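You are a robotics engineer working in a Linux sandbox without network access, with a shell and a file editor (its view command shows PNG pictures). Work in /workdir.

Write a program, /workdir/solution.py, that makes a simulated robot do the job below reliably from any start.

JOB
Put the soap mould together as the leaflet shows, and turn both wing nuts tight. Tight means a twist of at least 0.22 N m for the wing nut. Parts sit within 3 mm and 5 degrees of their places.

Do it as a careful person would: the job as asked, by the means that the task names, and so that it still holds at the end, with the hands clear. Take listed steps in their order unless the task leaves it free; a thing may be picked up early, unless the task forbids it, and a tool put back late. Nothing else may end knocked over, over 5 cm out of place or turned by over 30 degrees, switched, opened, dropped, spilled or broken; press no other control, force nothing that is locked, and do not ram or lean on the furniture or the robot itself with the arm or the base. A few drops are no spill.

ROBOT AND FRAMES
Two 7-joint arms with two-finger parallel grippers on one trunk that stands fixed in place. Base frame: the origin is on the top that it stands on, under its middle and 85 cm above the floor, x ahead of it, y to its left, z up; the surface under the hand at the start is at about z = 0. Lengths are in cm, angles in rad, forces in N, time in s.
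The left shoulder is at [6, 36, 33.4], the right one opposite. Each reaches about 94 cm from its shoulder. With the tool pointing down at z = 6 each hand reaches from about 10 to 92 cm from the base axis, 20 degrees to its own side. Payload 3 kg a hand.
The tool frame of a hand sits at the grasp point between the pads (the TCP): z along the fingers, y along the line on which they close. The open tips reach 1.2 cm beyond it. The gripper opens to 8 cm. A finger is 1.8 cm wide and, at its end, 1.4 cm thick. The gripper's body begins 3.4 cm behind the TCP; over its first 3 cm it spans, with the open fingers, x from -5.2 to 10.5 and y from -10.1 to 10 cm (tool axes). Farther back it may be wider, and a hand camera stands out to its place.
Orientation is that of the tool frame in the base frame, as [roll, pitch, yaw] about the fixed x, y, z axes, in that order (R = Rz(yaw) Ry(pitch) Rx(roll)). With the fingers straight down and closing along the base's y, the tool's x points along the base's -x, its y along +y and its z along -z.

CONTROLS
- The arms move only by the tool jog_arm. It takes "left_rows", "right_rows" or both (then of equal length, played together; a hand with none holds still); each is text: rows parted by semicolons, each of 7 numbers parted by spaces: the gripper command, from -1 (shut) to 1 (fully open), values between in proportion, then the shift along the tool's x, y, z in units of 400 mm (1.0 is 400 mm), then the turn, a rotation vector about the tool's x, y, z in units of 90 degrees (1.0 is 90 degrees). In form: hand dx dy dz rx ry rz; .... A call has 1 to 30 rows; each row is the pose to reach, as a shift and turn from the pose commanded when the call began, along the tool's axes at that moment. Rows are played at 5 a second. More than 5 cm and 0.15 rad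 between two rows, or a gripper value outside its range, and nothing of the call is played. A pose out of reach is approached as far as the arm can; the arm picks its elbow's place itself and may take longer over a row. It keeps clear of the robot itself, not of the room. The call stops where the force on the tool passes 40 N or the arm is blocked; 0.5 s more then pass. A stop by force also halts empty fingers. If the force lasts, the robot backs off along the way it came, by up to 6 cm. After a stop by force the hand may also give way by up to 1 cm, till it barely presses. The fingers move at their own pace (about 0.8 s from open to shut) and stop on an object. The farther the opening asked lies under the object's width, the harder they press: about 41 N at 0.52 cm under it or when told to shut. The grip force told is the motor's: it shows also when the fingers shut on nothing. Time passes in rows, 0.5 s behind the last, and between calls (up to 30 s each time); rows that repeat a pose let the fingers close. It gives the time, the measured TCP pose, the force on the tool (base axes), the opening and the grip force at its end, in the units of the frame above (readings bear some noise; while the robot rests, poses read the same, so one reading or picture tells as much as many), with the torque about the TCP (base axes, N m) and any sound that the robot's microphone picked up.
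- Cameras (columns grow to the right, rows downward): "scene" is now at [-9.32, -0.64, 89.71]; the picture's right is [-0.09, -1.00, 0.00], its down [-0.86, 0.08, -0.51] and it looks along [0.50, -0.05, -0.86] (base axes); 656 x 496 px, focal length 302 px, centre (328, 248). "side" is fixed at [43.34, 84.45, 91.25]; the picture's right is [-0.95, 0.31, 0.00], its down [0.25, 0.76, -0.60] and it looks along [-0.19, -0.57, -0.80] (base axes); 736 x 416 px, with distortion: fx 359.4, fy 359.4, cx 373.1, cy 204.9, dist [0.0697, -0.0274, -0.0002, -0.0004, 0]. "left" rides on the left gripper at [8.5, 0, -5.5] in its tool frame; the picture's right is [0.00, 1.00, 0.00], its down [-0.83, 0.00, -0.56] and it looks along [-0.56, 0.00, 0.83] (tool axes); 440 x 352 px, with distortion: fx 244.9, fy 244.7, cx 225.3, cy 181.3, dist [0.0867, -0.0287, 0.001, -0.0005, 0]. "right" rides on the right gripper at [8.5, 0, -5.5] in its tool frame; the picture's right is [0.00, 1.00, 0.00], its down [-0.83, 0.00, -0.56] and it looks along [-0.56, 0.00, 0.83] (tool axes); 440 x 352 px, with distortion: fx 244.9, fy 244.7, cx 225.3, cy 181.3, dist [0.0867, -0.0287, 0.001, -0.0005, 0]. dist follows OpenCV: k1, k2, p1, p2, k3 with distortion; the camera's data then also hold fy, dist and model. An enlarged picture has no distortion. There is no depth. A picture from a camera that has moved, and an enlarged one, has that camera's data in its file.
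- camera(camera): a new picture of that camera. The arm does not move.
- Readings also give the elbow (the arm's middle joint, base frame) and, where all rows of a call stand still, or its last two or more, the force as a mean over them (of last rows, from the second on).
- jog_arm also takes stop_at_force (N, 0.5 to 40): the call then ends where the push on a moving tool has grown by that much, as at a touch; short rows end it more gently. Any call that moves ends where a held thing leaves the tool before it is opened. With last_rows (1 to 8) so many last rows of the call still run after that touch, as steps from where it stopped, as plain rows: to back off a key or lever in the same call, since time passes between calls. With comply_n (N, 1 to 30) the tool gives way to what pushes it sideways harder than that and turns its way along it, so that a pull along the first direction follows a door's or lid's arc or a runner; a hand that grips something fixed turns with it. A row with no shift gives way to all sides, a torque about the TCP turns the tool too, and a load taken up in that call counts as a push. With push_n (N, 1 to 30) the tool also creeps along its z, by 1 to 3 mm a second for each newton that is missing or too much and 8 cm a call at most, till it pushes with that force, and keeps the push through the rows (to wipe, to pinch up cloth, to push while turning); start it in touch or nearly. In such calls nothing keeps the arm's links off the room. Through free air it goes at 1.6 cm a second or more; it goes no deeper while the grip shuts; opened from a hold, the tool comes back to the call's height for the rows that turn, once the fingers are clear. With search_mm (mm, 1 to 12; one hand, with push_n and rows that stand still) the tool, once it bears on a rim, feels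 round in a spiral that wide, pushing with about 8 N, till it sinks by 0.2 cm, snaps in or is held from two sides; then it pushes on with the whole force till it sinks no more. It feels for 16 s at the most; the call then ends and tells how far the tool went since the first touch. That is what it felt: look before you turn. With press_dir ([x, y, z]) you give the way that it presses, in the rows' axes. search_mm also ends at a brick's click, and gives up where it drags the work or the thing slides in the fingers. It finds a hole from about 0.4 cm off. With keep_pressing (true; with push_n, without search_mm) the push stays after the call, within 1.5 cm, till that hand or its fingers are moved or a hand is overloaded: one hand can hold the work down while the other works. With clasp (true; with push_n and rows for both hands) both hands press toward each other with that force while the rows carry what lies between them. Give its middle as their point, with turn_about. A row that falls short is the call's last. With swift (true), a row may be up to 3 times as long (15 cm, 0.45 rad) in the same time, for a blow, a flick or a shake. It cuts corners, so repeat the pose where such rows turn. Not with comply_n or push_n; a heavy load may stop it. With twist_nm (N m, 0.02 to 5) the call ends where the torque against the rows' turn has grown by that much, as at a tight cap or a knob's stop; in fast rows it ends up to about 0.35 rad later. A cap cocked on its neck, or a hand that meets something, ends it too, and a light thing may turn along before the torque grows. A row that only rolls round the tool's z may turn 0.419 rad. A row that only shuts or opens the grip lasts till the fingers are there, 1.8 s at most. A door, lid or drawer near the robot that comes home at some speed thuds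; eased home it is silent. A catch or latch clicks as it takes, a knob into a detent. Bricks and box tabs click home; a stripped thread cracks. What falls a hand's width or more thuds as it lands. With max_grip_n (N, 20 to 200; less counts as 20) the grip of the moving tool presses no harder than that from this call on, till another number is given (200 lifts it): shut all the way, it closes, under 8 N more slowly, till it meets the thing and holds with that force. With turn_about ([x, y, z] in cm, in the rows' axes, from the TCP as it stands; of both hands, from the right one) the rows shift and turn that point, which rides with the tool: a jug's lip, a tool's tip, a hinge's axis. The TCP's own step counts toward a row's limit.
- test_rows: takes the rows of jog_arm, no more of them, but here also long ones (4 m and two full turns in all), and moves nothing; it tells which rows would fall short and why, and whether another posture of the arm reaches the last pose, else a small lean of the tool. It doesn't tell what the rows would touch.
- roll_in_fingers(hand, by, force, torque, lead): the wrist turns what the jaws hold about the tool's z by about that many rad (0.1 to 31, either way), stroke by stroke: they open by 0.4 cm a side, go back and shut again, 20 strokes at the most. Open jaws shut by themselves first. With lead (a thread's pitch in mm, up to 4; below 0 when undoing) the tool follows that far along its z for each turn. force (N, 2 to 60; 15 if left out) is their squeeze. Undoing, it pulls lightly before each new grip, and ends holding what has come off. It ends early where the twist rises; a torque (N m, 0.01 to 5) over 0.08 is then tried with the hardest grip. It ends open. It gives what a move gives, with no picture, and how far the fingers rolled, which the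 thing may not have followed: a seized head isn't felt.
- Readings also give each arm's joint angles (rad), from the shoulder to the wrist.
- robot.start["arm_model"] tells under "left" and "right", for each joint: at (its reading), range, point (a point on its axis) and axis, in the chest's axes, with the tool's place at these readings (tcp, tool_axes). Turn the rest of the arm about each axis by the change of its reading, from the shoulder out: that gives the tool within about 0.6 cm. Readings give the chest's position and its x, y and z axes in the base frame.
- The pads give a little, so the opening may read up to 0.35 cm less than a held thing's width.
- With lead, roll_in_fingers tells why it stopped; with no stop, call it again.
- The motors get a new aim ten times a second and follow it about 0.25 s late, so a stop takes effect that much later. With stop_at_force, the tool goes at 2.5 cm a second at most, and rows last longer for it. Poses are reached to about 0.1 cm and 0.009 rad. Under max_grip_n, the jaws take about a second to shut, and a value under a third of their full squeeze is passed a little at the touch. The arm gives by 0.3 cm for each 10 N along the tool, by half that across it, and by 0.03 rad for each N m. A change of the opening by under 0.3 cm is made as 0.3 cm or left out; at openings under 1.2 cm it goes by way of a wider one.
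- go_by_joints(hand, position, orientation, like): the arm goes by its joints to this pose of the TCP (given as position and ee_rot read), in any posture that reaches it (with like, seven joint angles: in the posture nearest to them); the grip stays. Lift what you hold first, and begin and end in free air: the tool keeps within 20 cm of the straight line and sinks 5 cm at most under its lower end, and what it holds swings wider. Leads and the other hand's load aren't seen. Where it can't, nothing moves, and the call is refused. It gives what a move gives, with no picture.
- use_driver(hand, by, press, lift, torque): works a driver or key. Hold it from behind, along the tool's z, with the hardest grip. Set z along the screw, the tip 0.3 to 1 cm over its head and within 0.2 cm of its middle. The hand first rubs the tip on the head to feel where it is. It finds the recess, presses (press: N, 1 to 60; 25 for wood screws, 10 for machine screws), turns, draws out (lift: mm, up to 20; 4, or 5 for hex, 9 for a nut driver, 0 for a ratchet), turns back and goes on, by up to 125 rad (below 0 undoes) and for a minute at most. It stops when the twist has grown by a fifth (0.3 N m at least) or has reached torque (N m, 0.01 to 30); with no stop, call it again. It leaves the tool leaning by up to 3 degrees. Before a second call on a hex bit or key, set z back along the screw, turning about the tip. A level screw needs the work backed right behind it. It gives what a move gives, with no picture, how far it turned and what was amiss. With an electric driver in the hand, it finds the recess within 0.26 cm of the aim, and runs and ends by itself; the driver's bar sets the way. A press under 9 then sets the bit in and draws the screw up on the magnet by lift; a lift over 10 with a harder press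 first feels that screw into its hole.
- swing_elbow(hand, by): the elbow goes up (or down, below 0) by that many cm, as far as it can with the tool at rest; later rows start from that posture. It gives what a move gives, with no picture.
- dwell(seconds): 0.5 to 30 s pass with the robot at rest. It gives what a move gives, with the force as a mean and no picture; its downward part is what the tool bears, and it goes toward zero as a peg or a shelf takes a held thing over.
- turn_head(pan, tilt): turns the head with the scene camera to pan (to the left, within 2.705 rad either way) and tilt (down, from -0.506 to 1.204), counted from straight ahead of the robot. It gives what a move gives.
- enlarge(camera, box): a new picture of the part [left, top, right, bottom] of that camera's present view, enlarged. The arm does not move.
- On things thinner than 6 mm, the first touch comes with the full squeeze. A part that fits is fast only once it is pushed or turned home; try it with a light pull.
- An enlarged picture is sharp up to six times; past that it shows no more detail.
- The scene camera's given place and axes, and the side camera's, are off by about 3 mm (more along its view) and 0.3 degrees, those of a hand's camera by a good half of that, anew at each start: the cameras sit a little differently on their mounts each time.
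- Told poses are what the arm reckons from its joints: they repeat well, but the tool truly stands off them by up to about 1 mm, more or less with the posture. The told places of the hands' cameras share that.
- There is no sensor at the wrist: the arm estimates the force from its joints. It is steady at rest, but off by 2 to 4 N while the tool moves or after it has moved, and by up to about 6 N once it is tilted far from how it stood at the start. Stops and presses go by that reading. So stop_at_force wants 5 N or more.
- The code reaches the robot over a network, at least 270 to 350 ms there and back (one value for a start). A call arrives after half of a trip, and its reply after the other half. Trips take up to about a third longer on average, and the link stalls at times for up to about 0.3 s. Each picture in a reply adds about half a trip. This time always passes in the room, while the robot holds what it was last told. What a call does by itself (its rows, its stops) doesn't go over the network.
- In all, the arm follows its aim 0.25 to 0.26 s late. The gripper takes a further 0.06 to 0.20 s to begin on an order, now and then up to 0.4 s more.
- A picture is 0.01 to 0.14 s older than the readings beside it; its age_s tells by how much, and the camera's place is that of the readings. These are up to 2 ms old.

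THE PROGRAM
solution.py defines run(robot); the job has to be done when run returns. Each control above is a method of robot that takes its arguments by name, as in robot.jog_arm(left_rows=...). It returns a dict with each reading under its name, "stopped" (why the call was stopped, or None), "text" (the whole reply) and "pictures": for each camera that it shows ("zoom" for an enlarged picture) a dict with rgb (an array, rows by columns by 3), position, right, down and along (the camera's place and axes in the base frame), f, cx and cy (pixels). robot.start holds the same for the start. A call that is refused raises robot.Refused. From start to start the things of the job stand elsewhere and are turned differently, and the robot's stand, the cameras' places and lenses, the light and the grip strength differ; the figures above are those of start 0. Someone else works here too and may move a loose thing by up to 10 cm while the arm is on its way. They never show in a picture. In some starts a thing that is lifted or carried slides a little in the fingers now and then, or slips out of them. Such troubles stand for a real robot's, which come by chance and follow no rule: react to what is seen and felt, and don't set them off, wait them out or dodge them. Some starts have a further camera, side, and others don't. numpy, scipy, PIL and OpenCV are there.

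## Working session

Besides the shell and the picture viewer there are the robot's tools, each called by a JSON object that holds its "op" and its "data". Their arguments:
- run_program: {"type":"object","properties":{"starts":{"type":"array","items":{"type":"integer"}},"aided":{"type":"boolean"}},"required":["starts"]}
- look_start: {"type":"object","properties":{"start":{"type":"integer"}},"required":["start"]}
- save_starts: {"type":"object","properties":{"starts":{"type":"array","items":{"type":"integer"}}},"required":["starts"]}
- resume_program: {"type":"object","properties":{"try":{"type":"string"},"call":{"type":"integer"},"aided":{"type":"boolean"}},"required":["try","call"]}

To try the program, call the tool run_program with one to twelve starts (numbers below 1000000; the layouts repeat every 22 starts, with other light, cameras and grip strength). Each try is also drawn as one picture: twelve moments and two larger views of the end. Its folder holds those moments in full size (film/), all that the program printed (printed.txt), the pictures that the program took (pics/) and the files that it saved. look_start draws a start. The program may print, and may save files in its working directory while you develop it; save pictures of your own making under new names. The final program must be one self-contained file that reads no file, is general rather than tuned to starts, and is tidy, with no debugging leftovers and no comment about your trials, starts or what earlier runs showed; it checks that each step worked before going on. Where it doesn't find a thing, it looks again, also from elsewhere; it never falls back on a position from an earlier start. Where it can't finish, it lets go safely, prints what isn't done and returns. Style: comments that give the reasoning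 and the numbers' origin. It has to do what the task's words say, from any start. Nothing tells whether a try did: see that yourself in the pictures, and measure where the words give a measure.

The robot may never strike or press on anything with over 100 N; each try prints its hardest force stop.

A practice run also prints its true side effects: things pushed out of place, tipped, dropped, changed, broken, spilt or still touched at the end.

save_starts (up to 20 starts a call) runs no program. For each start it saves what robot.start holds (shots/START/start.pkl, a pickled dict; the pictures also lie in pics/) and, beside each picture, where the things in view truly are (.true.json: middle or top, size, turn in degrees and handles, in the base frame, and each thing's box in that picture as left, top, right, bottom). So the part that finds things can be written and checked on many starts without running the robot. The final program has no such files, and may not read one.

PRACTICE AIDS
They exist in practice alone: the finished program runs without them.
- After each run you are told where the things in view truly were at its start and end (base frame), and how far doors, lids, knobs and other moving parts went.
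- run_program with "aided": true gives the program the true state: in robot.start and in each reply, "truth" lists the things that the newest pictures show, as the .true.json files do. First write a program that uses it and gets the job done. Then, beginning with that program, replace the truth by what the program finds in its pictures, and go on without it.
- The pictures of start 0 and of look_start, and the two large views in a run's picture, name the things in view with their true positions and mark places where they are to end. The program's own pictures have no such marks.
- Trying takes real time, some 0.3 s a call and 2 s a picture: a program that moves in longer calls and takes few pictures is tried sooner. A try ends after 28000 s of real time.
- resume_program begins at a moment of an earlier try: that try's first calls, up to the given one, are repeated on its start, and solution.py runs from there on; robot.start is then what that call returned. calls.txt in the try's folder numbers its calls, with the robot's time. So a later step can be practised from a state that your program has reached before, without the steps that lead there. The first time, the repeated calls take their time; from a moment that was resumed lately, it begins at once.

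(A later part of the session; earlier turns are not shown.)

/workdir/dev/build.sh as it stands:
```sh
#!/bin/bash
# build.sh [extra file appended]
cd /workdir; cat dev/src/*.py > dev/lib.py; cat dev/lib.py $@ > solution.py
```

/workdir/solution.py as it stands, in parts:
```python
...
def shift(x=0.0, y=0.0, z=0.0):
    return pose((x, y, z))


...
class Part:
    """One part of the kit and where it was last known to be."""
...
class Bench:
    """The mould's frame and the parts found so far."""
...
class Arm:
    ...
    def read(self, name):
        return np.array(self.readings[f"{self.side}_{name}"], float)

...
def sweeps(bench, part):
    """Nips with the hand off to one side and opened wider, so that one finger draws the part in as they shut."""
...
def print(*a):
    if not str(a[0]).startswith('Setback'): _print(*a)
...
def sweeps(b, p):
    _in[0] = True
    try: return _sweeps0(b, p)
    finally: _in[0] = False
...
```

{"op": "run_program", "data": {"starts": [257,233,240,244]}}

```text
start 257: the program ran to its end; ended at 275 s after 127 calls; force stops 0; side effects: none; picture: runs/073_start257/film.png
truly, at the start (base frame, cm): mould side middle [28.3, 28.8, 3.7], turned 0.0 degrees; mould side middle [28.3, 21.0, 3.7], turned 0.0 degrees; long divider middle [28.3, 24.9, 3.7], turned 0.0 degrees; mould end middle [30.3, -13.7, 3.4], turned 0.0 degrees; mould end middle [30.3, -17.0, 3.4], turned 0.0 degrees; cross divider middle [30.3, -19.9, 3.4], turned 0.0 degrees; cross divider middle [30.3, -22.6, 3.4], turned 0.0 degrees; cross divider middle [30.3, -25.3, 3.4], turned 0.0 degrees; clamp block middle [18.1, 13.2, 3.6], turned -90.0 degrees; clamp block middle [20.4, -8.9, 3.6], turned 82.0 degrees; wing nut middle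 [18.3, -24.0, 1.7], turned 43.0 degrees; wing nut middle [14.3, -19.0, 0.8], turned 52.0 degrees; sprayer pump handle middle [58.0, 7.0, 24.1], slid to 0.0 (shut 0.0, open 9.0); stain spray trigger middle [45.3, 20.3, 18.3], turned to -0.0 degrees (shut 0.0, open 18.0); sprayer trigger button middle [58.0, 1.2, 21.0], slid to -0.0 (shut 0.0, open 0.4); shutter crank middle [65.1, -23.0, 38.4], turned to 0.0 degrees (shut 0.0, open 360.0)
truly, at the end (base frame, cm): mould side middle [28.3, 28.8, 3.7], turned 0.0 degrees; mould side middle [28.3, 21.0, 3.7], turned 0.0 degrees; long divider middle [28.3, 24.9, 3.7], turned 0.0 degrees; mould end middle [30.3, -13.7, 3.4], turned 0.0 degrees; mould end middle [30.3, -17.0, 3.4], turned 0.0 degrees; cross divider middle [30.3, -19.9, 3.4], turned 0.0 degrees; cross divider middle [30.3, -22.6, 3.4], turned 0.0 degrees; cross divider middle [30.3, -25.3, 3.4], turned 0.0 degrees; clamp block middle [18.1, 13.1, 3.6], turned -90.0 degrees; clamp block middle [20.4, -8.9, 3.6], turned 82.0 degrees; wing nut middle [18.4, -23.9, 1.7], turned 43.0 degrees; wing nut middle [8.2, -17.5, 0.8], turned 174.0 degrees; detergent pump middle [59.0, 78.0, 22.9], slid to -0.0 (shut 0.0, open 1.3); softener pump middle [59.0, 64.0, 22.9], slid to -0.0 (shut 0.0, open 1.3); water pitcher middle [23.6, 79.0, 8.5], turned -125.0 degrees; hand-crank washer lid middle [47.8, 105.0, 24.0], turned to -0.0 degrees (shut 0.0, open 100.0)
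truly, parts that move: sprayer pump handle slides from 0 (shut) to 90 (open) mm: 0 at the start, 0 to 0 on the way, 0 at the end; stain spray trigger turns from 0 (shut) to 18 (open) degrees: -0 at the start, -0 to -0 on the way, -0 at the end; sprayer trigger button slides from 0 (shut) to 4 (open) mm: -0 at the start, -0 to -0 on the way, -0 at the end; shutter crank turns from 0 (shut) to 360 (open) degrees: 0 at the start, 0 to 0 on the way, 0 at the end; soap flaker crank turns from 0 (shut) to 360 (open) degrees: 0 at the start, 0 to 0 on the way, 0 at the end; grater drum turns from 0 (shut) to 360 (open) degrees: 0 at the start, 0 to 0 on the way, 0 at the end; flake drawer slides from 0 (shut) to 80 (open) mm: 0 at the start, 0 to 0 on the way, 0 at the end; softener pump slides from 0 (shut) to 13 (open) mm: -0 at the start, -0 to -0 on the way, -0 at the end
SWEEP 0 [ 14.4 -18.9   0.8] ('left', 5.2, np.float64(24.6), 'slant', np.float64(0.3), '->', array([18.8, -0.8,  1.7]))
   SB the wing nut is not in the fingers
SWEEP 1 [ 13.9 -17.5   0.8] ('left', 5.2, np.float64(23.6), 'slant', np.float64(0.0), '->', array([17.9,  0.7,  1.7]))
   found [18.1  0.5  1.7]
SWEEP 2 [18.1  0.5  1.7] ('left', 5.2, np.float64(18.4), 'slant', np.float64(0.6), '->', array([ 11.8, -18.8,   0.8]))
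   found [ 10.5 -16.6   0.8]
SWEEP 3 [ 10.5 -16.6   0.8] ('left', 5.2, np.float64(18.1), 'slant', np.float64(0.6), '->', array([  8.8, -18.8,   0.8]))
   found [  8.2 -17.3   0.8]
Not done: test over. Steps left: side, side, long divider, end, end, cross divider, cross divider, cross divider, clamp block, clamp block, wing nut, wing nut.
calls 127 t 275.1 cpu 48 MB 307

start 233: the program ran to its end; ended at 264 s after 118 calls; force stops 0; side effects: none; picture: runs/073_start233/film.png
truly, at the start (base frame, cm): mould side middle [33.3, 18.8, 3.7], turned 0.0 degrees; mould side middle [33.3, 11.0, 3.7], turned 0.0 degrees; long divider middle [33.3, 14.9, 3.7], turned 0.0 degrees; mould end middle [35.3, -23.7, 3.4], turned 0.0 degrees; mould end middle [18.8, -26.8, 3.0], turned -6.0 degrees; cross divider middle [35.3, -29.9, 3.4], turned 0.0 degrees; cross divider middle [35.3, -32.6, 3.4], turned 0.0 degrees; cross divider middle [35.3, -35.3, 3.4], turned 0.0 degrees; clamp block middle [23.1, 3.2, 3.6], turned -90.0 degrees; clamp block middle [23.1, -4.8, 3.6], turned -90.0 degrees; wing nut middle [22.1, -19.9, 1.7], turned -158.0 degrees; wing nut middle [25.0, -33.7, 1.7], turned 96.0 degrees; sprayer pump handle middle [63.0, -3.0, 24.1], slid to 0.0 (shut 0.0, open 9.0); stain spray trigger middle [50.3, 10.3, 18.3], turned to -0.0 degrees (shut 0.0, open 18.0); shutter crank middle [70.1, -33.0, 38.4], turned to 0.0 degrees (shut 0.0, open 360.0); stain spray middle [53.5, 10.8, 11.8], turned -170.0 degrees
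truly, at the end (base frame, cm): mould side middle [33.3, 18.8, 3.7], turned 0.0 degrees; mould side middle [33.3, 11.0, 3.7], turned 0.0 degrees; long divider middle [33.3, 14.9, 3.7], turned 0.0 degrees; mould end middle [35.3, -23.7, 3.4], turned 0.0 degrees; mould end middle [18.8, -26.8, 3.0], turned -6.0 degrees; cross divider middle [35.3, -29.9, 3.4], turned 0.0 degrees; cross divider middle [35.3, -32.6, 3.4], turned 0.0 degrees; cross divider middle [35.3, -35.3, 3.4], turned 0.0 degrees; clamp block middle [23.1, 3.1, 3.6], turned -90.0 degrees; clamp block middle [23.1, -4.9, 3.6], turned -90.0 degrees; wing nut middle [13.0, -17.4, 0.8], turned -40.0 degrees; wing nut middle [24.9, -33.5, 1.7], turned 96.0 degrees; hand-crank washer lid middle [52.8, 95.0, 24.0], turned to -0.0 degrees (shut 0.0, open 100.0); water pitcher middle [28.6, 69.0, 8.5], turned -125.0 degrees; detergent pump middle [64.0, 68.0, 22.9], slid to -0.0 (shut 0.0, open 1.3); grater drum middle [38.0, -48.0, 13.5], turned to 0.0 degrees (shut 0.0, open 360.0)
truly, parts that move: sprayer pump handle slides from 0 (shut) to 90 (open) mm: 0 at the start, 0 to 0 on the way, 0 at the end; stain spray trigger turns from 0 (shut) to 18 (open) degrees: -0 at the start, -0 to -0 on the way, -0 at the end; shutter crank turns from 0 (shut) to 360 (open) degrees: 0 at the start, 0 to 0 on the way, 0 at the end; soap flaker crank turns from 0 (shut) to 360 (open) degrees: 0 at the start, 0 to 0 on the way, 0 at the end; grater drum turns from 0 (shut) to 360 (open) degrees: 0 at the start, 0 to 0 on the way, 0 at the end; flake drawer slides from 0 (shut) to 80 (open) mm: 0 at the start, 0 to 0 on the way, 0 at the end; hand-crank washer lid turns from 0 (shut) to 100 (open) degrees: -0 at the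 start, -0 to -0 on the way, -0 at the end; washer crank turns from 0 (shut) to 360 (open) degrees: -0 at the start, -0 to -0 on the way, -0 at the end
SWEEP 0 [ 22.  -20.    1.7] ('left', 5.2, np.float64(16.2), 'slant', np.float64(0.0), '->', array([ 13.2, -16.6,   0.8]))
   found [ 14.4 -16.1   0.8]
SWEEP 1 [ 14.4 -16.1   0.8] ('left', 5.2, np.float64(16.5), 'slant', np.float64(0.6), '->', array([ 13.2, -16.6,   0.8]))
   SB the wing nut is not in the fingers
SWEEP 2 [ 15.3 -14.6   0.8] ('left', 5.2, np.float64(17.3), 'slant', np.float64(0.0), '->', array([ 14.2, -16.6,   0.8]))
   found [ 14.1 -16.1   0.8]
SWEEP 3 [ 14.1 -16.1   0.8] ('left', 5.2, np.float64(17.6), 'slant', np.float64(0.6), '->', array([ 13.2, -16.6,   0.8]))
   SB the wing nut is not in the fingers
Not done: test over. Steps left: side, side, long divider, end, end, cross divider, cross divider, cross divider, clamp block, clamp block, wing nut, wing nut.
calls 118 t 264.3 cpu 60 MB 306

start 240: the program ran to its end; ended at 268 s after 123 calls; force stops 0; side effects: none; picture: runs/073_start240/film.png
truly, at the start (base frame, cm): mould side middle [28.3, 33.8, 3.7], turned 0.0 degrees; mould side middle [28.3, 26.0, 3.7], turned 0.0 degrees; long divider middle [28.3, 29.9, 3.7], turned 0.0 degrees; mould end middle [30.3, -8.7, 3.4], turned 0.0 degrees; mould end middle [19.5, -18.9, 3.1], turned -83.0 degrees; cross divider middle [30.3, -14.9, 3.4], turned 0.0 degrees; cross divider middle [30.3, -17.6, 3.4], turned 0.0 degrees; cross divider middle [30.3, -20.3, 3.4], turned 0.0 degrees; clamp block middle [18.1, 18.1, 3.6], turned -90.0 degrees; clamp block middle [18.1, 10.1, 3.6], turned -90.0 degrees; wing nut middle [14.0, -16.4, 1.0], turned -156.0 degrees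; wing nut middle [18.1, -5.2, 2.0], turned -90.0 degrees; shutter crank middle [65.1, -18.0, 38.4], turned to 0.0 degrees (shut 0.0, open 360.0); stain spray trigger middle [45.3, 25.3, 18.3], turned to -0.0 degrees (shut 0.0, open 18.0); sprayer pump handle middle [58.0, 12.0, 24.1], slid to 0.0 (shut 0.0, open 9.0); sprayer trigger button middle [58.0, 6.2, 21.0], slid to -0.0 (shut 0.0, open 0.4)
truly, at the end (base frame, cm): mould side middle [28.3, 33.8, 3.7], turned 0.0 degrees; mould side middle [28.3, 26.0, 3.7], turned 0.0 degrees; long divider middle [28.3, 29.9, 3.7], turned 0.0 degrees; mould end middle [30.3, -8.7, 3.4], turned 0.0 degrees; mould end middle [19.5, -18.9, 3.1], turned -83.0 degrees; cross divider middle [30.3, -14.9, 3.4], turned 0.0 degrees; cross divider middle [30.3, -17.6, 3.4], turned 0.0 degrees; cross divider middle [30.3, -20.3, 3.4], turned 0.0 degrees; clamp block middle [18.1, 18.1, 3.6], turned -90.0 degrees; clamp block middle [18.1, 10.1, 3.6], turned -90.0 degrees; wing nut middle [14.0, -16.4, 0.8], turned -157.0 degrees; wing nut middle [18.6, -0.8, 2.0], turned -117.0 degrees; softener pump middle [59.0, 69.0, 22.9], slid to -0.0 (shut 0.0, open 1.3); detergent pump middle [59.1, 83.0, 22.9], slid to -0.0 (shut 0.0, open 1.3); water pitcher middle [23.6, 84.0, 8.5], turned -125.0 degrees; soap mould leaflet middle [42.4, 57.8, 13.3], turned -90.0 degrees
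truly, parts that move: shutter crank turns from 0 (shut) to 360 (open) degrees: 0 at the start, 0 to 0 on the way, 0 at the end; stain spray trigger turns from 0 (shut) to 18 (open) degrees: -0 at the start, -0 to -0 on the way, -0 at the end; sprayer pump handle slides from 0 (shut) to 90 (open) mm: 0 at the start, 0 to 0 on the way, 0 at the end; sprayer trigger button slides from 0 (shut) to 4 (open) mm: -0 at the start, -0 to -0 on the way, -0 at the end; sprayer vent button slides from 0 (shut) to 4 (open) mm: -0 at the start, -0 to -0 on the way, -0 at the end; soap flaker crank turns from 0 (shut) to 360 (open) degrees: 0 at the start, 0 to 0 on the way, 0 at the end; grater drum turns from 0 (shut) to 360 (open) degrees: 0 at the start, 0 to 0 on the way, 0 at the end; flake drawer slides from 0 (shut) to 80 (open) mm: 0 at the start, 0 to 0 on the way, 0 at the end
SWEEP 0 [18.2 -5.2  1.9] ('left', 5.2, np.float64(6.7), 'slant', np.float64(0.0), '->', array([18.7, -0.8,  0.9]))
   found [18.6 -0.8  1.9]
SWEEP 1 [18.6 -0.8  1.9] ('left', 5.2, np.float64(5.8), 'slant', np.float64(0.3), '->', array([18.7, -0.8,  0.9]))
   found [18.6 -0.9  1.9]
SWEEP 2 [18.6 -0.9  1.9] ('left', 5.2, np.float64(5.8), 'slant', np.float64(0.6), '->', array([18.7, -0.8,  0.9]))
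   found [18.9 -0.5  1.9]
SWEEP 3 [18.9 -0.5  1.9] ('left', 5.2, np.float64(5.7), 'slant', np.float64(0.3), '->', array([18.7, -0.8,  0.9]))
   found [18.7 -0.7  1.9]
Not done: test over. Steps left: side, side, long divider, end, end, cross divider, cross divider, cross divider, clamp block, clamp block, wing nut, wing nut.
calls 123 t 267.3 cpu 58 MB 306

start 244: the program ran to its end; ended at 259 s after 119 calls; force stops 0; side effects: none; picture: runs/073_start244/film.png
truly, at the start (base frame, cm): mould side middle [33.3, 33.8, 3.7], turned 0.0 degrees; mould side middle [33.3, 26.0, 3.7], turned 0.0 degrees; long divider middle [33.3, 29.9, 3.7], turned 0.0 degrees; mould end middle [35.3, -8.7, 3.4], turned 0.0 degrees; mould end middle [35.3, -12.0, 3.4], turned 0.0 degrees; cross divider middle [35.3, -14.9, 3.4], turned 0.0 degrees; cross divider middle [35.3, -17.6, 3.4], turned 0.0 degrees; cross divider middle [35.3, -20.3, 3.4], turned 0.0 degrees; clamp block middle [23.1, 18.1, 3.6], turned -90.0 degrees; clamp block middle [23.8, -21.3, 3.6], turned 39.0 degrees; wing nut middle [24.7, -3.9, 1.7], turned -162.0 degrees; wing nut middle [20.8, -14.3, 1.7], turned -50.0 degrees; sprayer pump handle middle [63.0, 12.0, 24.1], slid to 0.0 (shut 0.0, open 9.0); stain spray trigger middle [50.3, 25.3, 18.3], turned to -0.0 degrees (shut 0.0, open 18.0); sprayer trigger button middle [63.0, 6.2, 21.0], slid to -0.0 (shut 0.0, open 0.4); grater drum middle [38.0, -33.0, 13.5], turned to 0.0 degrees (shut 0.0, open 360.0)
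truly, at the end (base frame, cm): mould side middle [33.3, 33.8, 3.7], turned 0.0 degrees; mould side middle [33.3, 26.0, 3.7], turned 0.0 degrees; long divider middle [33.3, 29.9, 3.7], turned 0.0 degrees; mould end middle [35.3, -8.7, 3.4], turned 0.0 degrees; mould end middle [35.3, -12.0, 3.4], turned 0.0 degrees; cross divider middle [35.3, -14.9, 3.4], turned 0.0 degrees; cross divider middle [35.3, -17.6, 3.4], turned 0.0 degrees; cross divider middle [35.3, -20.3, 3.4], turned 0.0 degrees; clamp block middle [23.1, 18.1, 3.6], turned -90.0 degrees; clamp block middle [23.8, -21.3, 3.6], turned 39.0 degrees; wing nut middle [23.4, -1.3, 1.7], turned 141.0 degrees; wing nut middle [20.9, -14.4, 1.7], turned -50.0 degrees; water pitcher middle [28.6, 84.0, 8.5], turned -125.0 degrees; softener pump middle [64.0, 69.0, 22.9], slid to -0.0 (shut 0.0, open 1.3); detergent pump middle [64.1, 83.0, 22.9], slid to -0.0 (shut 0.0, open 1.3); soap mould leaflet middle [47.4, 57.8, 13.3], turned -90.0 degrees
truly, parts that move: sprayer pump handle slides from 0 (shut) to 90 (open) mm: 0 at the start, 0 to 0 on the way, 0 at the end; stain spray trigger turns from 0 (shut) to 18 (open) degrees: -0 at the start, -0 to -0 on the way, -0 at the end; sprayer trigger button slides from 0 (shut) to 4 (open) mm: -0 at the start, -0 to -0 on the way, -0 at the end; grater drum turns from 0 (shut) to 360 (open) degrees: 0 at the start, 0 to 0 on the way, 0 at the end; shutter crank turns from 0 (shut) to 360 (open) degrees: 0 at the start, 0 to 0 on the way, 0 at the end; soap flaker crank turns from 0 (shut) to 360 (open) degrees: 0 at the start, 0 to 0 on the way, 0 at the end; flake drawer slides from 0 (shut) to 80 (open) mm: 0 at the start, 0 to 0 on the way, 0 at the end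; softener pump slides from 0 (shut) to 13 (open) mm: -0 at the start, -0 to -0 on the way, -0 at the end
SWEEP 0 [24.7 -3.9  1.7] ('left', 5.2, np.float64(14.9), 'slant', np.float64(0.0), '->', array([23.7, -1.7,  1.7]))
   found [22.  -1.3  1.7]
SWEEP 1 [22.  -1.3  1.7] ('left', 5.2, np.float64(14.8), 'slant', np.float64(0.0), '->', array([24.3, -1.5,  1.7]))
   found [23.2 -2.8  1.7]
SWEEP 2 [23.2 -2.8  1.7] ('left', 5.2, np.float64(16.1), 'slant', np.float64(0.0), '->', array([23.7, -1.6,  1.7]))
   found [23.4 -1.4  1.7]
SWEEP 3 [23.4 -1.4  1.7] ('left', 5.2, np.float64(15.7), 'slant', np.float64(0.3), '->', array([23.7, -1.6,  1.7]))
   found [23.3 -1.4  1.7]
Not done: test over. Steps left: side, side, long divider, end, end, cross divider, cross divider, cross divider, clamp block, clamp block, wing nut, wing nut.
calls 119 t 259.3 cpu 56 MB 306
```

```bash
cd /workdir && dev/build.sh && awk 'length>120' solution.py; python -m pyflakes solution.py 2>&1 | head -3; python - <<'EOF'
import ast,re,collections
src=open('/workdir/solution.py').read()
t=ast.parse(src)
names=[n.name for n in ast.walk(t) if isinstance(n,(ast.FunctionDef,ast.ClassDef))]+[x.id for n in t.body if isinstance(n,ast.Assign) for tg in n.targets for x in ast.walk(tg) if isinstance(x,ast.Name)]
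print([n for n in set(names) if len(re.findall(r'\b'+n+r'\b',src))<2])
import sys; sys.path.insert(0,'/workdir'); import solution as s, numpy as np
b=s.Bench(); b.frame=s.shift(33,0); p=s.Part('clamp block',s.shift(20,0,0.9)); b.parts=[p]
print(len(s.sweeps(b,p))); s.nips=lambda p:[]; print(s.sweeps(b,p))
EOF
cp solution.py dev/solution_074.py; diff dev/solution_071.py solution.py
```

```text
python3.13: No module named pyflakes
[]
41440
[]
1443a1444,1457
> def sweeps(bench, part):
>     """Nips with the hand off to one side and opened wider, so that one finger draws the part in as they shut."""
>     found, centred = [], nips(part)
>     for width in (5.2, 7.2):
>         holds = [nip._replace(tool=nip.tool @ shift(y=way * more / 2), width=width, cost=nip.cost + more)
>                  for nip in centred if (more := width - nip.width) > 1 for way in (1, -1)]
>         between = (part.pose @ np.reshape([hold.tool for hold in holds], (-1, 4, 4))
>                    @ box((-0.9, 0.9), (-opening_for(width) / 2, opening_for(width) / 2), (-2, 1.2)))
>         # Nothing else may be between the fingers, nor the edge of the board, on which a tip would catch.
>         level = np.equal(*(bench.floor(between[:, :3, 3] + way * between[:, :3, 1]) for way in (1, -1)))
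>         found += itertools.compress(holds, level & (clearance(between[:, None], bench.boxes((part,)), 1) > 0.04))
>     return found
> 
> 
1661,1662d1674
<     in_reach = (nip for _, nip in ways_to_hold(bench, part, part.pose, nips(part))[:2000]
<                 if any(arm.approach(part.pose @ nip.tool)[1] < np.inf for arm in arms))
1665c1677,1683
<     return plan_move(arms, part, with_carry(part, targets), STEEPEST, list(itertools.islice(in_reach, 80)))
---
> 
>     def plan_with(choice):
>         in_reach = (hold for _, hold in ways_to_hold(bench, part, part.pose, choice)[:2000]
>                     if any(arm.approach(part.pose @ hold.tool)[1] < np.inf for arm in arms))
>         return plan_move(arms, part, with_carry(part, targets), STEEPEST, list(itertools.islice(in_reach, 80)))
> 
>     return plan_with(nips(part)) or plan_with(sweeps(bench, part))  # a sweep gets up to 3 cm farther into a corner
```

{"op": "run_program", "data": {"starts": [261,262,263,264,265,266]}}

```text
start 261: the program ran to its end; ended at 1059 s after 537 calls; force stops 0; side effects: none; picture: runs/074_start261/film.png
truly, at the start (base frame, cm): mould side middle [33.3, 23.8, 3.7], turned 0.0 degrees; mould side middle [33.3, 16.0, 3.7], turned 0.0 degrees; long divider middle [33.3, 19.9, 3.7], turned 0.0 degrees; mould end middle [35.3, -18.7, 3.4], turned 0.0 degrees; mould end middle [35.3, -22.0, 3.4], turned 0.0 degrees; cross divider middle [35.3, -24.9, 3.4], turned 0.0 degrees; cross divider middle [35.3, -27.6, 3.4], turned 0.0 degrees; cross divider middle [35.3, -30.3, 3.4], turned 0.0 degrees; clamp block middle [23.1, 8.1, 3.6], turned -90.0 degrees; clamp block middle [23.1, 0.1, 3.6], turned -90.0 degrees; wing nut middle [19.9, -26.4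, 1.7], turned -69.0 degrees; wing nut middle [20.9, -17.9, 1.7], turned 158.0 degrees; stain spray trigger middle [50.3, 15.3, 18.3], turned to -0.0 degrees (shut 0.0, open 18.0); sprayer pump handle middle [63.0, 2.0, 24.1], slid to 0.0 (shut 0.0, open 9.0); stain spray middle [53.5, 15.8, 11.8], turned -170.0 degrees; grater drum middle [38.0, -43.0, 13.5], turned to 0.0 degrees (shut 0.0, open 360.0)
truly, at the end (base frame, cm): mould side middle [30.8, -1.9, 4.6], turned 89.0 degrees; mould side middle [42.4, -2.0, 4.6], turned -91.0 degrees; long divider middle [36.6, -1.9, 4.6], turned 89.0 degrees; mould end middle [36.7, 6.9, 4.9], turned 179.0 degrees; mould end middle [36.5, -10.8, 4.9], turned -1.0 degrees; cross divider middle [36.6, -1.9, 4.9], turned 0.0 degrees; cross divider middle [36.7, 2.2, 4.9], turned -1.0 degrees; cross divider middle [36.6, -6.2, 4.9], turned 180.0 degrees; clamp block middle [36.8, 8.9, 5.4], turned 89.0 degrees; clamp block middle [36.6, -12.7, 5.4], turned -91.0 degrees; wing nut middle [36.6, -13.3, 9.1], turned -58.0 degrees; wing nut middle [36.8, 9.5, 9.1], turned -82.0 degrees; water pitcher middle [28.6, 74.0, 8.5], turned -125.0 degrees; hand-crank washer lid middle [52.8, 100.0, 24.0], turned to -0.0 degrees (shut 0.0, open 100.0); detergent pump middle [64.0, 73.0, 22.9], slid to -0.0 (shut 0.0, open 1.3); softener pump middle [64.0, 59.0, 22.9], slid to -0.0 (shut 0.0, open 1.3)
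truly, parts that move: stain spray trigger turns from 0 (shut) to 18 (open) degrees: -0 at the start, -0 to -0 on the way, -0 at the end; sprayer pump handle slides from 0 (shut) to 90 (open) mm: 0 at the start, 0 to 0 on the way, 0 at the end; grater drum turns from 0 (shut) to 360 (open) degrees: 0 at the start, 0 to 0 on the way, 0 at the end; shutter crank turns from 0 (shut) to 360 (open) degrees: 0 at the start, 0 to 0 on the way, 0 at the end; soap flaker crank turns from 0 (shut) to 360 (open) degrees: 0 at the start, 0 to 0 on the way, 0 at the end; flake drawer slides from 0 (shut) to 80 (open) mm: 0 at the start, 0 to 0 on the way, 0 at the end; softener pump slides from 0 (shut) to 13 (open) mm: -0 at the start, -0 to -0 on the way, -0 at the end; washer crank turns from 0 (shut) to 360 (open) degrees: -0 at the start, -0 to -0 on the way, -0 at the end
The mould is together and both wing nuts are tight.

start 262: the program ran to its end; ended at 1000 s after 526 calls; force stops 0; side effects: none; picture: runs/074_start262/film.png
truly, at the start (base frame, cm): mould side middle [28.3, 33.8, 3.7], turned 0.0 degrees; mould side middle [28.3, 26.0, 3.7], turned 0.0 degrees; long divider middle [28.3, 29.9, 3.7], turned 0.0 degrees; mould end middle [30.3, -8.7, 3.4], turned 0.0 degrees; mould end middle [19.5, -18.9, 3.1], turned -83.0 degrees; cross divider middle [30.3, -14.9, 3.4], turned 0.0 degrees; cross divider middle [30.3, -17.6, 3.4], turned 0.0 degrees; cross divider middle [30.3, -20.3, 3.4], turned 0.0 degrees; clamp block middle [18.1, 18.1, 3.6], turned -90.0 degrees; clamp block middle [18.1, 10.1, 3.6], turned -90.0 degrees; wing nut middle [14.0, -16.4, 1.0], turned -156.0 degrees; wing nut middle [18.1, -5.2, 2.0], turned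 -90.0 degrees; shutter crank middle [65.1, -18.0, 38.4], turned to 0.0 degrees (shut 0.0, open 360.0); stain spray trigger middle [45.3, 25.3, 18.3], turned to -0.0 degrees (shut 0.0, open 18.0); sprayer trigger button middle [58.0, 6.2, 21.0], slid to -0.0 (shut 0.0, open 0.4); sprayer pump handle middle [58.0, 12.0, 24.1], slid to 0.0 (shut 0.0, open 9.0)
truly, at the end (base frame, cm): mould side middle [26.0, 8.3, 4.6], turned 90.0 degrees; mould side middle [37.6, 8.2, 4.6], turned -90.0 degrees; long divider middle [31.8, 8.2, 4.6], turned 90.0 degrees; mould end middle [31.8, 17.0, 4.9], turned -1.0 degrees; mould end middle [31.7, -0.6, 4.9], turned 179.0 degrees; cross divider middle [31.8, 8.2, 4.9], turned 180.0 degrees; cross divider middle [31.8, 12.4, 4.9], turned 179.0 degrees; cross divider middle [31.8, 4.0, 4.9], turned 179.0 degrees; clamp block middle [31.8, 19.0, 5.4], turned 89.0 degrees; clamp block middle [31.6, -2.6, 5.4], turned -90.0 degrees; wing nut middle [31.6, -3.2, 9.1], turned -142.0 degrees; wing nut middle [31.8, 19.6, 9.1], turned -148.0 degrees; softener pump middle [59.0, 69.0, 22.9], slid to -0.0 (shut 0.0, open 1.3); detergent pump middle [59.1, 83.0, 22.9], slid to -0.0 (shut 0.0, open 1.3); water pitcher middle [23.6, 84.0, 8.5], turned -125.0 degrees; soap mould leaflet middle [42.4, 57.8, 13.3], turned -90.0 degrees
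truly, parts that move: shutter crank turns from 0 (shut) to 360 (open) degrees: 0 at the start, 0 to 0 on the way, 0 at the end; stain spray trigger turns from 0 (shut) to 18 (open) degrees: -0 at the start, -0 to -0 on the way, -0 at the end; sprayer trigger button slides from 0 (shut) to 4 (open) mm: -0 at the start, -0 to -0 on the way, -0 at the end; sprayer pump handle slides from 0 (shut) to 90 (open) mm: 0 at the start, 0 to 0 on the way, 0 at the end; sprayer vent button slides from 0 (shut) to 4 (open) mm: -0 at the start, -0 to -0 on the way, -0 at the end; soap flaker crank turns from 0 (shut) to 360 (open) degrees: 0 at the start, 0 to 0 on the way, 0 at the end; flake drawer slides from 0 (shut) to 80 (open) mm: 0 at the start, 0 to 0 on the way, 0 at the end; softener pump slides from 0 (shut) to 13 (open) mm: -0 at the start, -0 to -0 on the way, -0 at the end
The mould is together and both wing nuts are tight.

start 263: the program ran to its end; ended at 1286 s after 657 calls; force stops 0; side effects: none; picture: runs/074_start263/film.png
truly, at the start (base frame, cm): mould side middle [28.3, 23.8, 3.7], turned 0.0 degrees; mould side middle [28.3, 16.0, 3.7], turned 0.0 degrees; long divider middle [28.3, 19.9, 3.7], turned 0.0 degrees; mould end middle [30.3, -18.7, 3.4], turned 0.0 degrees; mould end middle [30.3, -22.0, 3.4], turned 0.0 degrees; cross divider middle [30.3, -24.9, 3.4], turned 0.0 degrees; cross divider middle [30.3, -27.6, 3.4], turned 0.0 degrees; cross divider middle [30.3, -30.3, 3.4], turned 0.0 degrees; clamp block middle [18.1, 8.2, 3.6], turned -90.0 degrees; clamp block middle [16.0, -24.1, 3.6], turned 142.0 degrees; wing nut middle [16.6, -9.1, 1.7], turned -27.0 degrees; wing nut middle [18.9, -18.1, 1.7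], turned -168.0 degrees; sprayer pump handle middle [58.0, 2.0, 24.1], slid to 0.0 (shut 0.0, open 9.0); sprayer trigger button middle [58.0, -3.8, 21.0], slid to -0.0 (shut 0.0, open 0.4); pressure sprayer middle [58.0, 1.3, 10.5], turned 90.0 degrees; stain spray trigger middle [45.3, 15.3, 18.3], turned to -0.0 degrees (shut 0.0, open 18.0)
truly, at the end (base frame, cm): mould side middle [25.9, -1.9, 4.6], turned 90.0 degrees; mould side middle [37.5, -2.0, 4.6], turned -90.0 degrees; long divider middle [31.7, -1.9, 4.6], turned 89.0 degrees; mould end middle [31.8, 6.9, 4.9], turned 180.0 degrees; mould end middle [31.6, -10.8, 4.9], turned 0.0 degrees; cross divider middle [31.7, -1.9, 4.9], turned 0.0 degrees; cross divider middle [31.8, 2.3, 4.9], turned 0.0 degrees; cross divider middle [31.7, -6.2, 4.9], turned 180.0 degrees; clamp block middle [31.8, 8.8, 5.4], turned 90.0 degrees; clamp block middle [31.6, -12.7, 5.4], turned -90.0 degrees; wing nut middle [31.6, -13.3, 9.1], turned -161.0 degrees; wing nut middle [31.7, 9.5, 9.1], turned -72.0 degrees; detergent pump middle [59.0, 73.0, 22.9], slid to -0.0 (shut 0.0, open 1.3); hand-crank washer lid middle [47.8, 100.0, 24.0], turned to -0.0 degrees (shut 0.0, open 100.0); water pitcher middle [23.6, 74.0, 8.5], turned -125.0 degrees; softener pump middle [59.0, 59.0, 22.9], slid to -0.0 (shut 0.0, open 1.3)
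truly, parts that move: sprayer pump handle slides from 0 (shut) to 90 (open) mm: 0 at the start, 0 to 0 on the way, 0 at the end; sprayer trigger button slides from 0 (shut) to 4 (open) mm: -0 at the start, -0 to -0 on the way, -0 at the end; stain spray trigger turns from 0 (shut) to 18 (open) degrees: -0 at the start, -0 to -0 on the way, -0 at the end; soap flaker crank turns from 0 (shut) to 360 (open) degrees: 0 at the start, 0 to 0 on the way, 0 at the end; softener pump slides from 0 (shut) to 13 (open) mm: -0 at the start, -0 to -0 on the way, -0 at the end; detergent pump slides from 0 (shut) to 13 (open) mm: -0 at the start, -0 to -0 on the way, -0 at the end; hand-crank washer lid turns from 0 (shut) to 100 (open) degrees: -0 at the start, -0 to -0 on the way, -0 at the end; flake drawer slides from 0 (shut) to 80 (open) mm: 0 at the start, 0 to 0 on the way, 0 at the end
Setback: the side is not in the fingers
Setback: the long divider is not in the fingers
The mould is together and both wing nuts are tight.

start 264: the program ran to its end; ended at 1064 s after 548 calls; force stops 0; side effects: none; picture: runs/074_start264/film.png
truly, at the start (base frame, cm): mould side middle [28.3, 28.8, 3.7], turned 0.0 degrees; mould side middle [28.3, 21.0, 3.7], turned 0.0 degrees; long divider middle [28.3, 24.9, 3.7], turned 0.0 degrees; mould end middle [30.3, -13.7, 3.4], turned 0.0 degrees; mould end middle [30.3, -17.0, 3.4], turned 0.0 degrees; cross divider middle [30.3, -19.9, 3.4], turned 0.0 degrees; cross divider middle [30.3, -22.6, 3.4], turned 0.0 degrees; cross divider middle [30.3, -25.3, 3.4], turned 0.0 degrees; clamp block middle [18.1, 13.1, 3.6], turned -90.0 degrees; clamp block middle [18.1, 5.1, 3.6], turned -90.0 degrees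; wing nut middle [15.4, -6.0, 1.7], turned 129.0 degrees; wing nut middle [17.0, -14.3, 1.7], turned -103.0 degrees; shutter crank middle [65.1, -23.0, 38.4], turned to 0.0 degrees (shut 0.0, open 360.0); sprayer pump handle middle [58.0, 7.0, 24.1], slid to 0.0 (shut 0.0, open 9.0); stain spray trigger middle [45.3, 20.3, 18.3], turned to -0.0 degrees (shut 0.0, open 18.0); stain spray middle [48.5, 20.8, 11.8], turned -170.0 degrees
truly, at the end (base frame, cm): mould side middle [26.0, 3.3, 4.6], turned 90.0 degrees; mould side middle [37.6, 3.2, 4.6], turned -90.0 degrees; long divider middle [31.8, 3.3, 4.6], turned 90.0 degrees; mould end middle [31.9, 12.1, 4.9], turned 180.0 degrees; mould end middle [31.8, -5.5, 4.9], turned 0.0 degrees; cross divider middle [31.9, 3.3, 4.9], turned 0.0 degrees; cross divider middle [31.9, 7.5, 4.9], turned 180.0 degrees; cross divider middle [31.8, -0.9, 4.9], turned 179.0 degrees; clamp block middle [31.9, 13.9, 5.4], turned 90.0 degrees; clamp block middle [31.8, -7.4, 5.4], turned -90.0 degrees; wing nut middle [31.7, -8.2, 9.1], turned -114.0 degrees; wing nut middle [31.8, 14.6, 9.1], turned -130.0 degrees; detergent pump middle [59.1, 78.0, 22.9], slid to -0.0 (shut 0.0, open 1.3); softener pump middle [59.0, 64.0, 22.9], slid to -0.0 (shut 0.0, open 1.3); water pitcher middle [23.6, 79.0, 8.5], turned -125.0 degrees; hand-crank washer lid middle [47.8, 105.0, 24.0], turned to -0.0 degrees (shut 0.0, open 100.0)
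truly, parts that move: shutter crank turns from 0 (shut) to 360 (open) degrees: 0 at the start, 0 to 0 on the way, 0 at the end; sprayer pump handle slides from 0 (shut) to 90 (open) mm: 0 at the start, 0 to 0 on the way, 0 at the end; stain spray trigger turns from 0 (shut) to 18 (open) degrees: -0 at the start, -0 to -0 on the way, -0 at the end; grater drum turns from 0 (shut) to 360 (open) degrees: 0 at the start, 0 to 0 on the way, 0 at the end; sprayer trigger button slides from 0 (shut) to 4 (open) mm: -0 at the start, -0 to -0 on the way, -0 at the end; soap flaker crank turns from 0 (shut) to 360 (open) degrees: 0 at the start, 0 to 0 on the way, 0 at the end; detergent pump slides from 0 (shut) to 13 (open) mm: -0 at the start, -0 to -0 on the way, -0 at the end; softener pump slides from 0 (shut) to 13 (open) mm: -0 at the start, -0 to -0 on the way, -0 at the end
The mould is together and both wing nuts are tight.

start 265: the program ran to its end; ended at 1076 s after 545 calls; force stops 0; side effects: none; picture: runs/074_start265/film.png
truly, at the start (base frame, cm): mould side middle [33.3, 23.8, 3.7], turned 0.0 degrees; mould side middle [33.3, 16.0, 3.7], turned 0.0 degrees; long divider middle [33.3, 19.9, 3.7], turned 0.0 degrees; mould end middle [25.0, -30.9, 3.1], turned -88.0 degrees; mould end middle [35.3, -22.0, 3.4], turned 0.0 degrees; cross divider middle [35.3, -24.9, 3.4], turned 0.0 degrees; cross divider middle [35.3, -27.6, 3.4], turned 0.0 degrees; cross divider middle [35.3, -30.3, 3.4], turned 0.0 degrees; clamp block middle [23.1, 8.2, 3.6], turned -90.0 degrees; clamp block middle [23.6, -9.2, 3.6], turned -35.0 degrees; wing nut middle [42.8, -17.9, 1.7], turned -23.0 degrees; wing nut middle [24.8, -16.6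, 1.7], turned 2.0 degrees; sprayer pump handle middle [63.0, 2.0, 24.1], slid to 0.0 (shut 0.0, open 9.0); stain spray trigger middle [50.3, 15.3, 18.3], turned to -0.0 degrees (shut 0.0, open 18.0); sprayer trigger button middle [63.0, -3.8, 21.0], slid to -0.0 (shut 0.0, open 0.4); grater drum middle [38.0, -43.0, 13.5], turned to 0.0 degrees (shut 0.0, open 360.0)
truly, at the end (base frame, cm): mould side middle [30.8, -1.9, 4.6], turned 90.0 degrees; mould side middle [42.4, -1.9, 4.6], turned -90.0 degrees; long divider middle [36.6, -1.9, 4.6], turned 90.0 degrees; mould end middle [36.5, -10.8, 4.9], turned -180.0 degrees; mould end middle [36.6, 6.9, 4.9], turned 0.0 degrees; cross divider middle [36.5, -2.0, 4.9], turned 0.0 degrees; cross divider middle [36.5, 2.3, 4.9], turned 0.0 degrees; cross divider middle [36.5, -6.1, 4.9], turned 180.0 degrees; clamp block middle [36.5, -12.7, 5.4], turned -90.0 degrees; clamp block middle [36.7, 8.8, 5.4], turned 90.0 degrees; wing nut middle [36.6, -13.3, 9.1], turned 159.0 degrees; wing nut middle [36.6, 9.5, 9.1], turned -148.0 degrees; water pitcher middle [28.6, 74.0, 8.5], turned -125.0 degrees; softener pump middle [64.0, 59.0, 22.9], slid to -0.0 (shut 0.0, open 1.3)
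truly, parts that move: sprayer pump handle slides from 0 (shut) to 90 (open) mm: 0 at the start, 0 to 0 on the way, 0 at the end; stain spray trigger turns from 0 (shut) to 18 (open) degrees: -0 at the start, -0 to -0 on the way, -0 at the end; sprayer trigger button slides from 0 (shut) to 4 (open) mm: -0 at the start, -0 to -0 on the way, -0 at the end; grater drum turns from 0 (shut) to 360 (open) degrees: 0 at the start, 0 to 0 on the way, 0 at the end; soap flaker crank turns from 0 (shut) to 360 (open) degrees: 0 at the start, 0 to 0 on the way, 0 at the end; flake drawer slides from 0 (shut) to 80 (open) mm: 0 at the start, 0 to 0 on the way, 0 at the end; softener pump slides from 0 (shut) to 13 (open) mm: -0 at the start, -0 to -0 on the way, -0 at the end
The mould is together and both wing nuts are tight.

start 266: the program ran to its end; ended at 1268 s after 641 calls; force stops 0; side effects: none; picture: runs/074_start266/film.png
truly, at the start (base frame, cm): mould side middle [33.3, 33.8, 3.7], turned 0.0 degrees; mould side middle [33.3, 26.0, 3.7], turned 0.0 degrees; long divider middle [33.3, 29.9, 3.7], turned 0.0 degrees; mould end middle [35.3, -8.7, 3.4], turned 0.0 degrees; mould end middle [35.3, -12.0, 3.4], turned 0.0 degrees; cross divider middle [35.3, -14.9, 3.4], turned 0.0 degrees; cross divider middle [35.3, -17.6, 3.4], turned 0.0 degrees; cross divider middle [35.3, -20.3, 3.4], turned 0.0 degrees; clamp block middle [23.1, 18.2, 3.6], turned -90.0 degrees; clamp block middle [23.8, -21.3, 3.6], turned 39.0 degrees; wing nut middle [24.7, -3.9, 1.7], turned -162.0 degrees; wing nut middle [20.8, -14.3, 1.7], turned -50.0 degrees; sprayer pump handle middle [63.0, 12.0, 24.1], slid to 0.0 (shut 0.0, open 9.0); sprayer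 vent button middle [66.4, 12.0, 19.0], slid to -0.0 (shut 0.0, open 0.4); stain spray trigger middle [50.3, 25.3, 18.3], turned to -0.0 degrees (shut 0.0, open 18.0); sprayer trigger button middle [63.0, 6.2, 21.0], slid to -0.0 (shut 0.0, open 0.4)
truly, at the end (base frame, cm): mould side middle [31.0, 8.3, 4.6], turned 90.0 degrees; mould side middle [42.6, 8.3, 4.6], turned -90.0 degrees; long divider middle [36.8, 8.3, 4.6], turned 90.0 degrees; mould end middle [36.9, 17.1, 4.9], turned 0.0 degrees; mould end middle [36.8, -0.6, 4.9], turned 0.0 degrees; cross divider middle [36.8, 8.3, 4.9], turned 0.0 degrees; cross divider middle [36.9, 12.5, 4.9], turned 180.0 degrees; cross divider middle [36.8, 4.1, 4.9], turned 180.0 degrees; clamp block middle [36.8, 19.1, 5.4], turned 90.0 degrees; clamp block middle [36.8, -2.4, 5.4], turned -90.0 degrees; wing nut middle [36.7, -3.1, 9.1], turned -153.0 degrees; wing nut middle [36.8, 19.7, 9.1], turned 44.0 degrees; water pitcher middle [28.6, 84.0, 8.5], turned -125.0 degrees; softener pump middle [64.0, 69.0, 22.9], slid to -0.0 (shut 0.0, open 1.3); detergent pump middle [64.0, 83.0, 22.9], slid to -0.0 (shut 0.0, open 1.3); soap mould leaflet middle [47.4, 57.8, 13.3], turned -90.0 degrees
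truly, parts that move: sprayer pump handle slides from 0 (shut) to 90 (open) mm: 0 at the start, 0 to 0 on the way, 0 at the end; sprayer vent button slides from 0 (shut) to 4 (open) mm: -0 at the start, -0 to -0 on the way, -0 at the end; stain spray trigger turns from 0 (shut) to 18 (open) degrees: -0 at the start, -0 to -0 on the way, -0 at the end; sprayer trigger button slides from 0 (shut) to 4 (open) mm: -0 at the start, -0 to -0 on the way, -0 at the end; soap flaker crank turns from 0 (shut) to 360 (open) degrees: 0 at the start, 0 to 0 on the way, 0 at the end; grater drum turns from 0 (shut) to 360 (open) degrees: 0 at the start, 0 to 0 on the way, 0 at the end; flake drawer slides from 0 (shut) to 80 (open) mm: 0 at the start, 0 to 0 on the way, 0 at the end; softener pump slides from 0 (shut) to 13 (open) mm: -0 at the start, -0 to -0 on the way, -0 at the end
Setback: the right arm was stopped on its way: stopped (right hand): the held thing left the tool; the commanded pose is now the measured one
Setback: the left arm was stopped on its way: stopped (left hand): the held thing left the tool; the commanded pose is now the measured one
The mould is together and both wing nuts are tight.
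```

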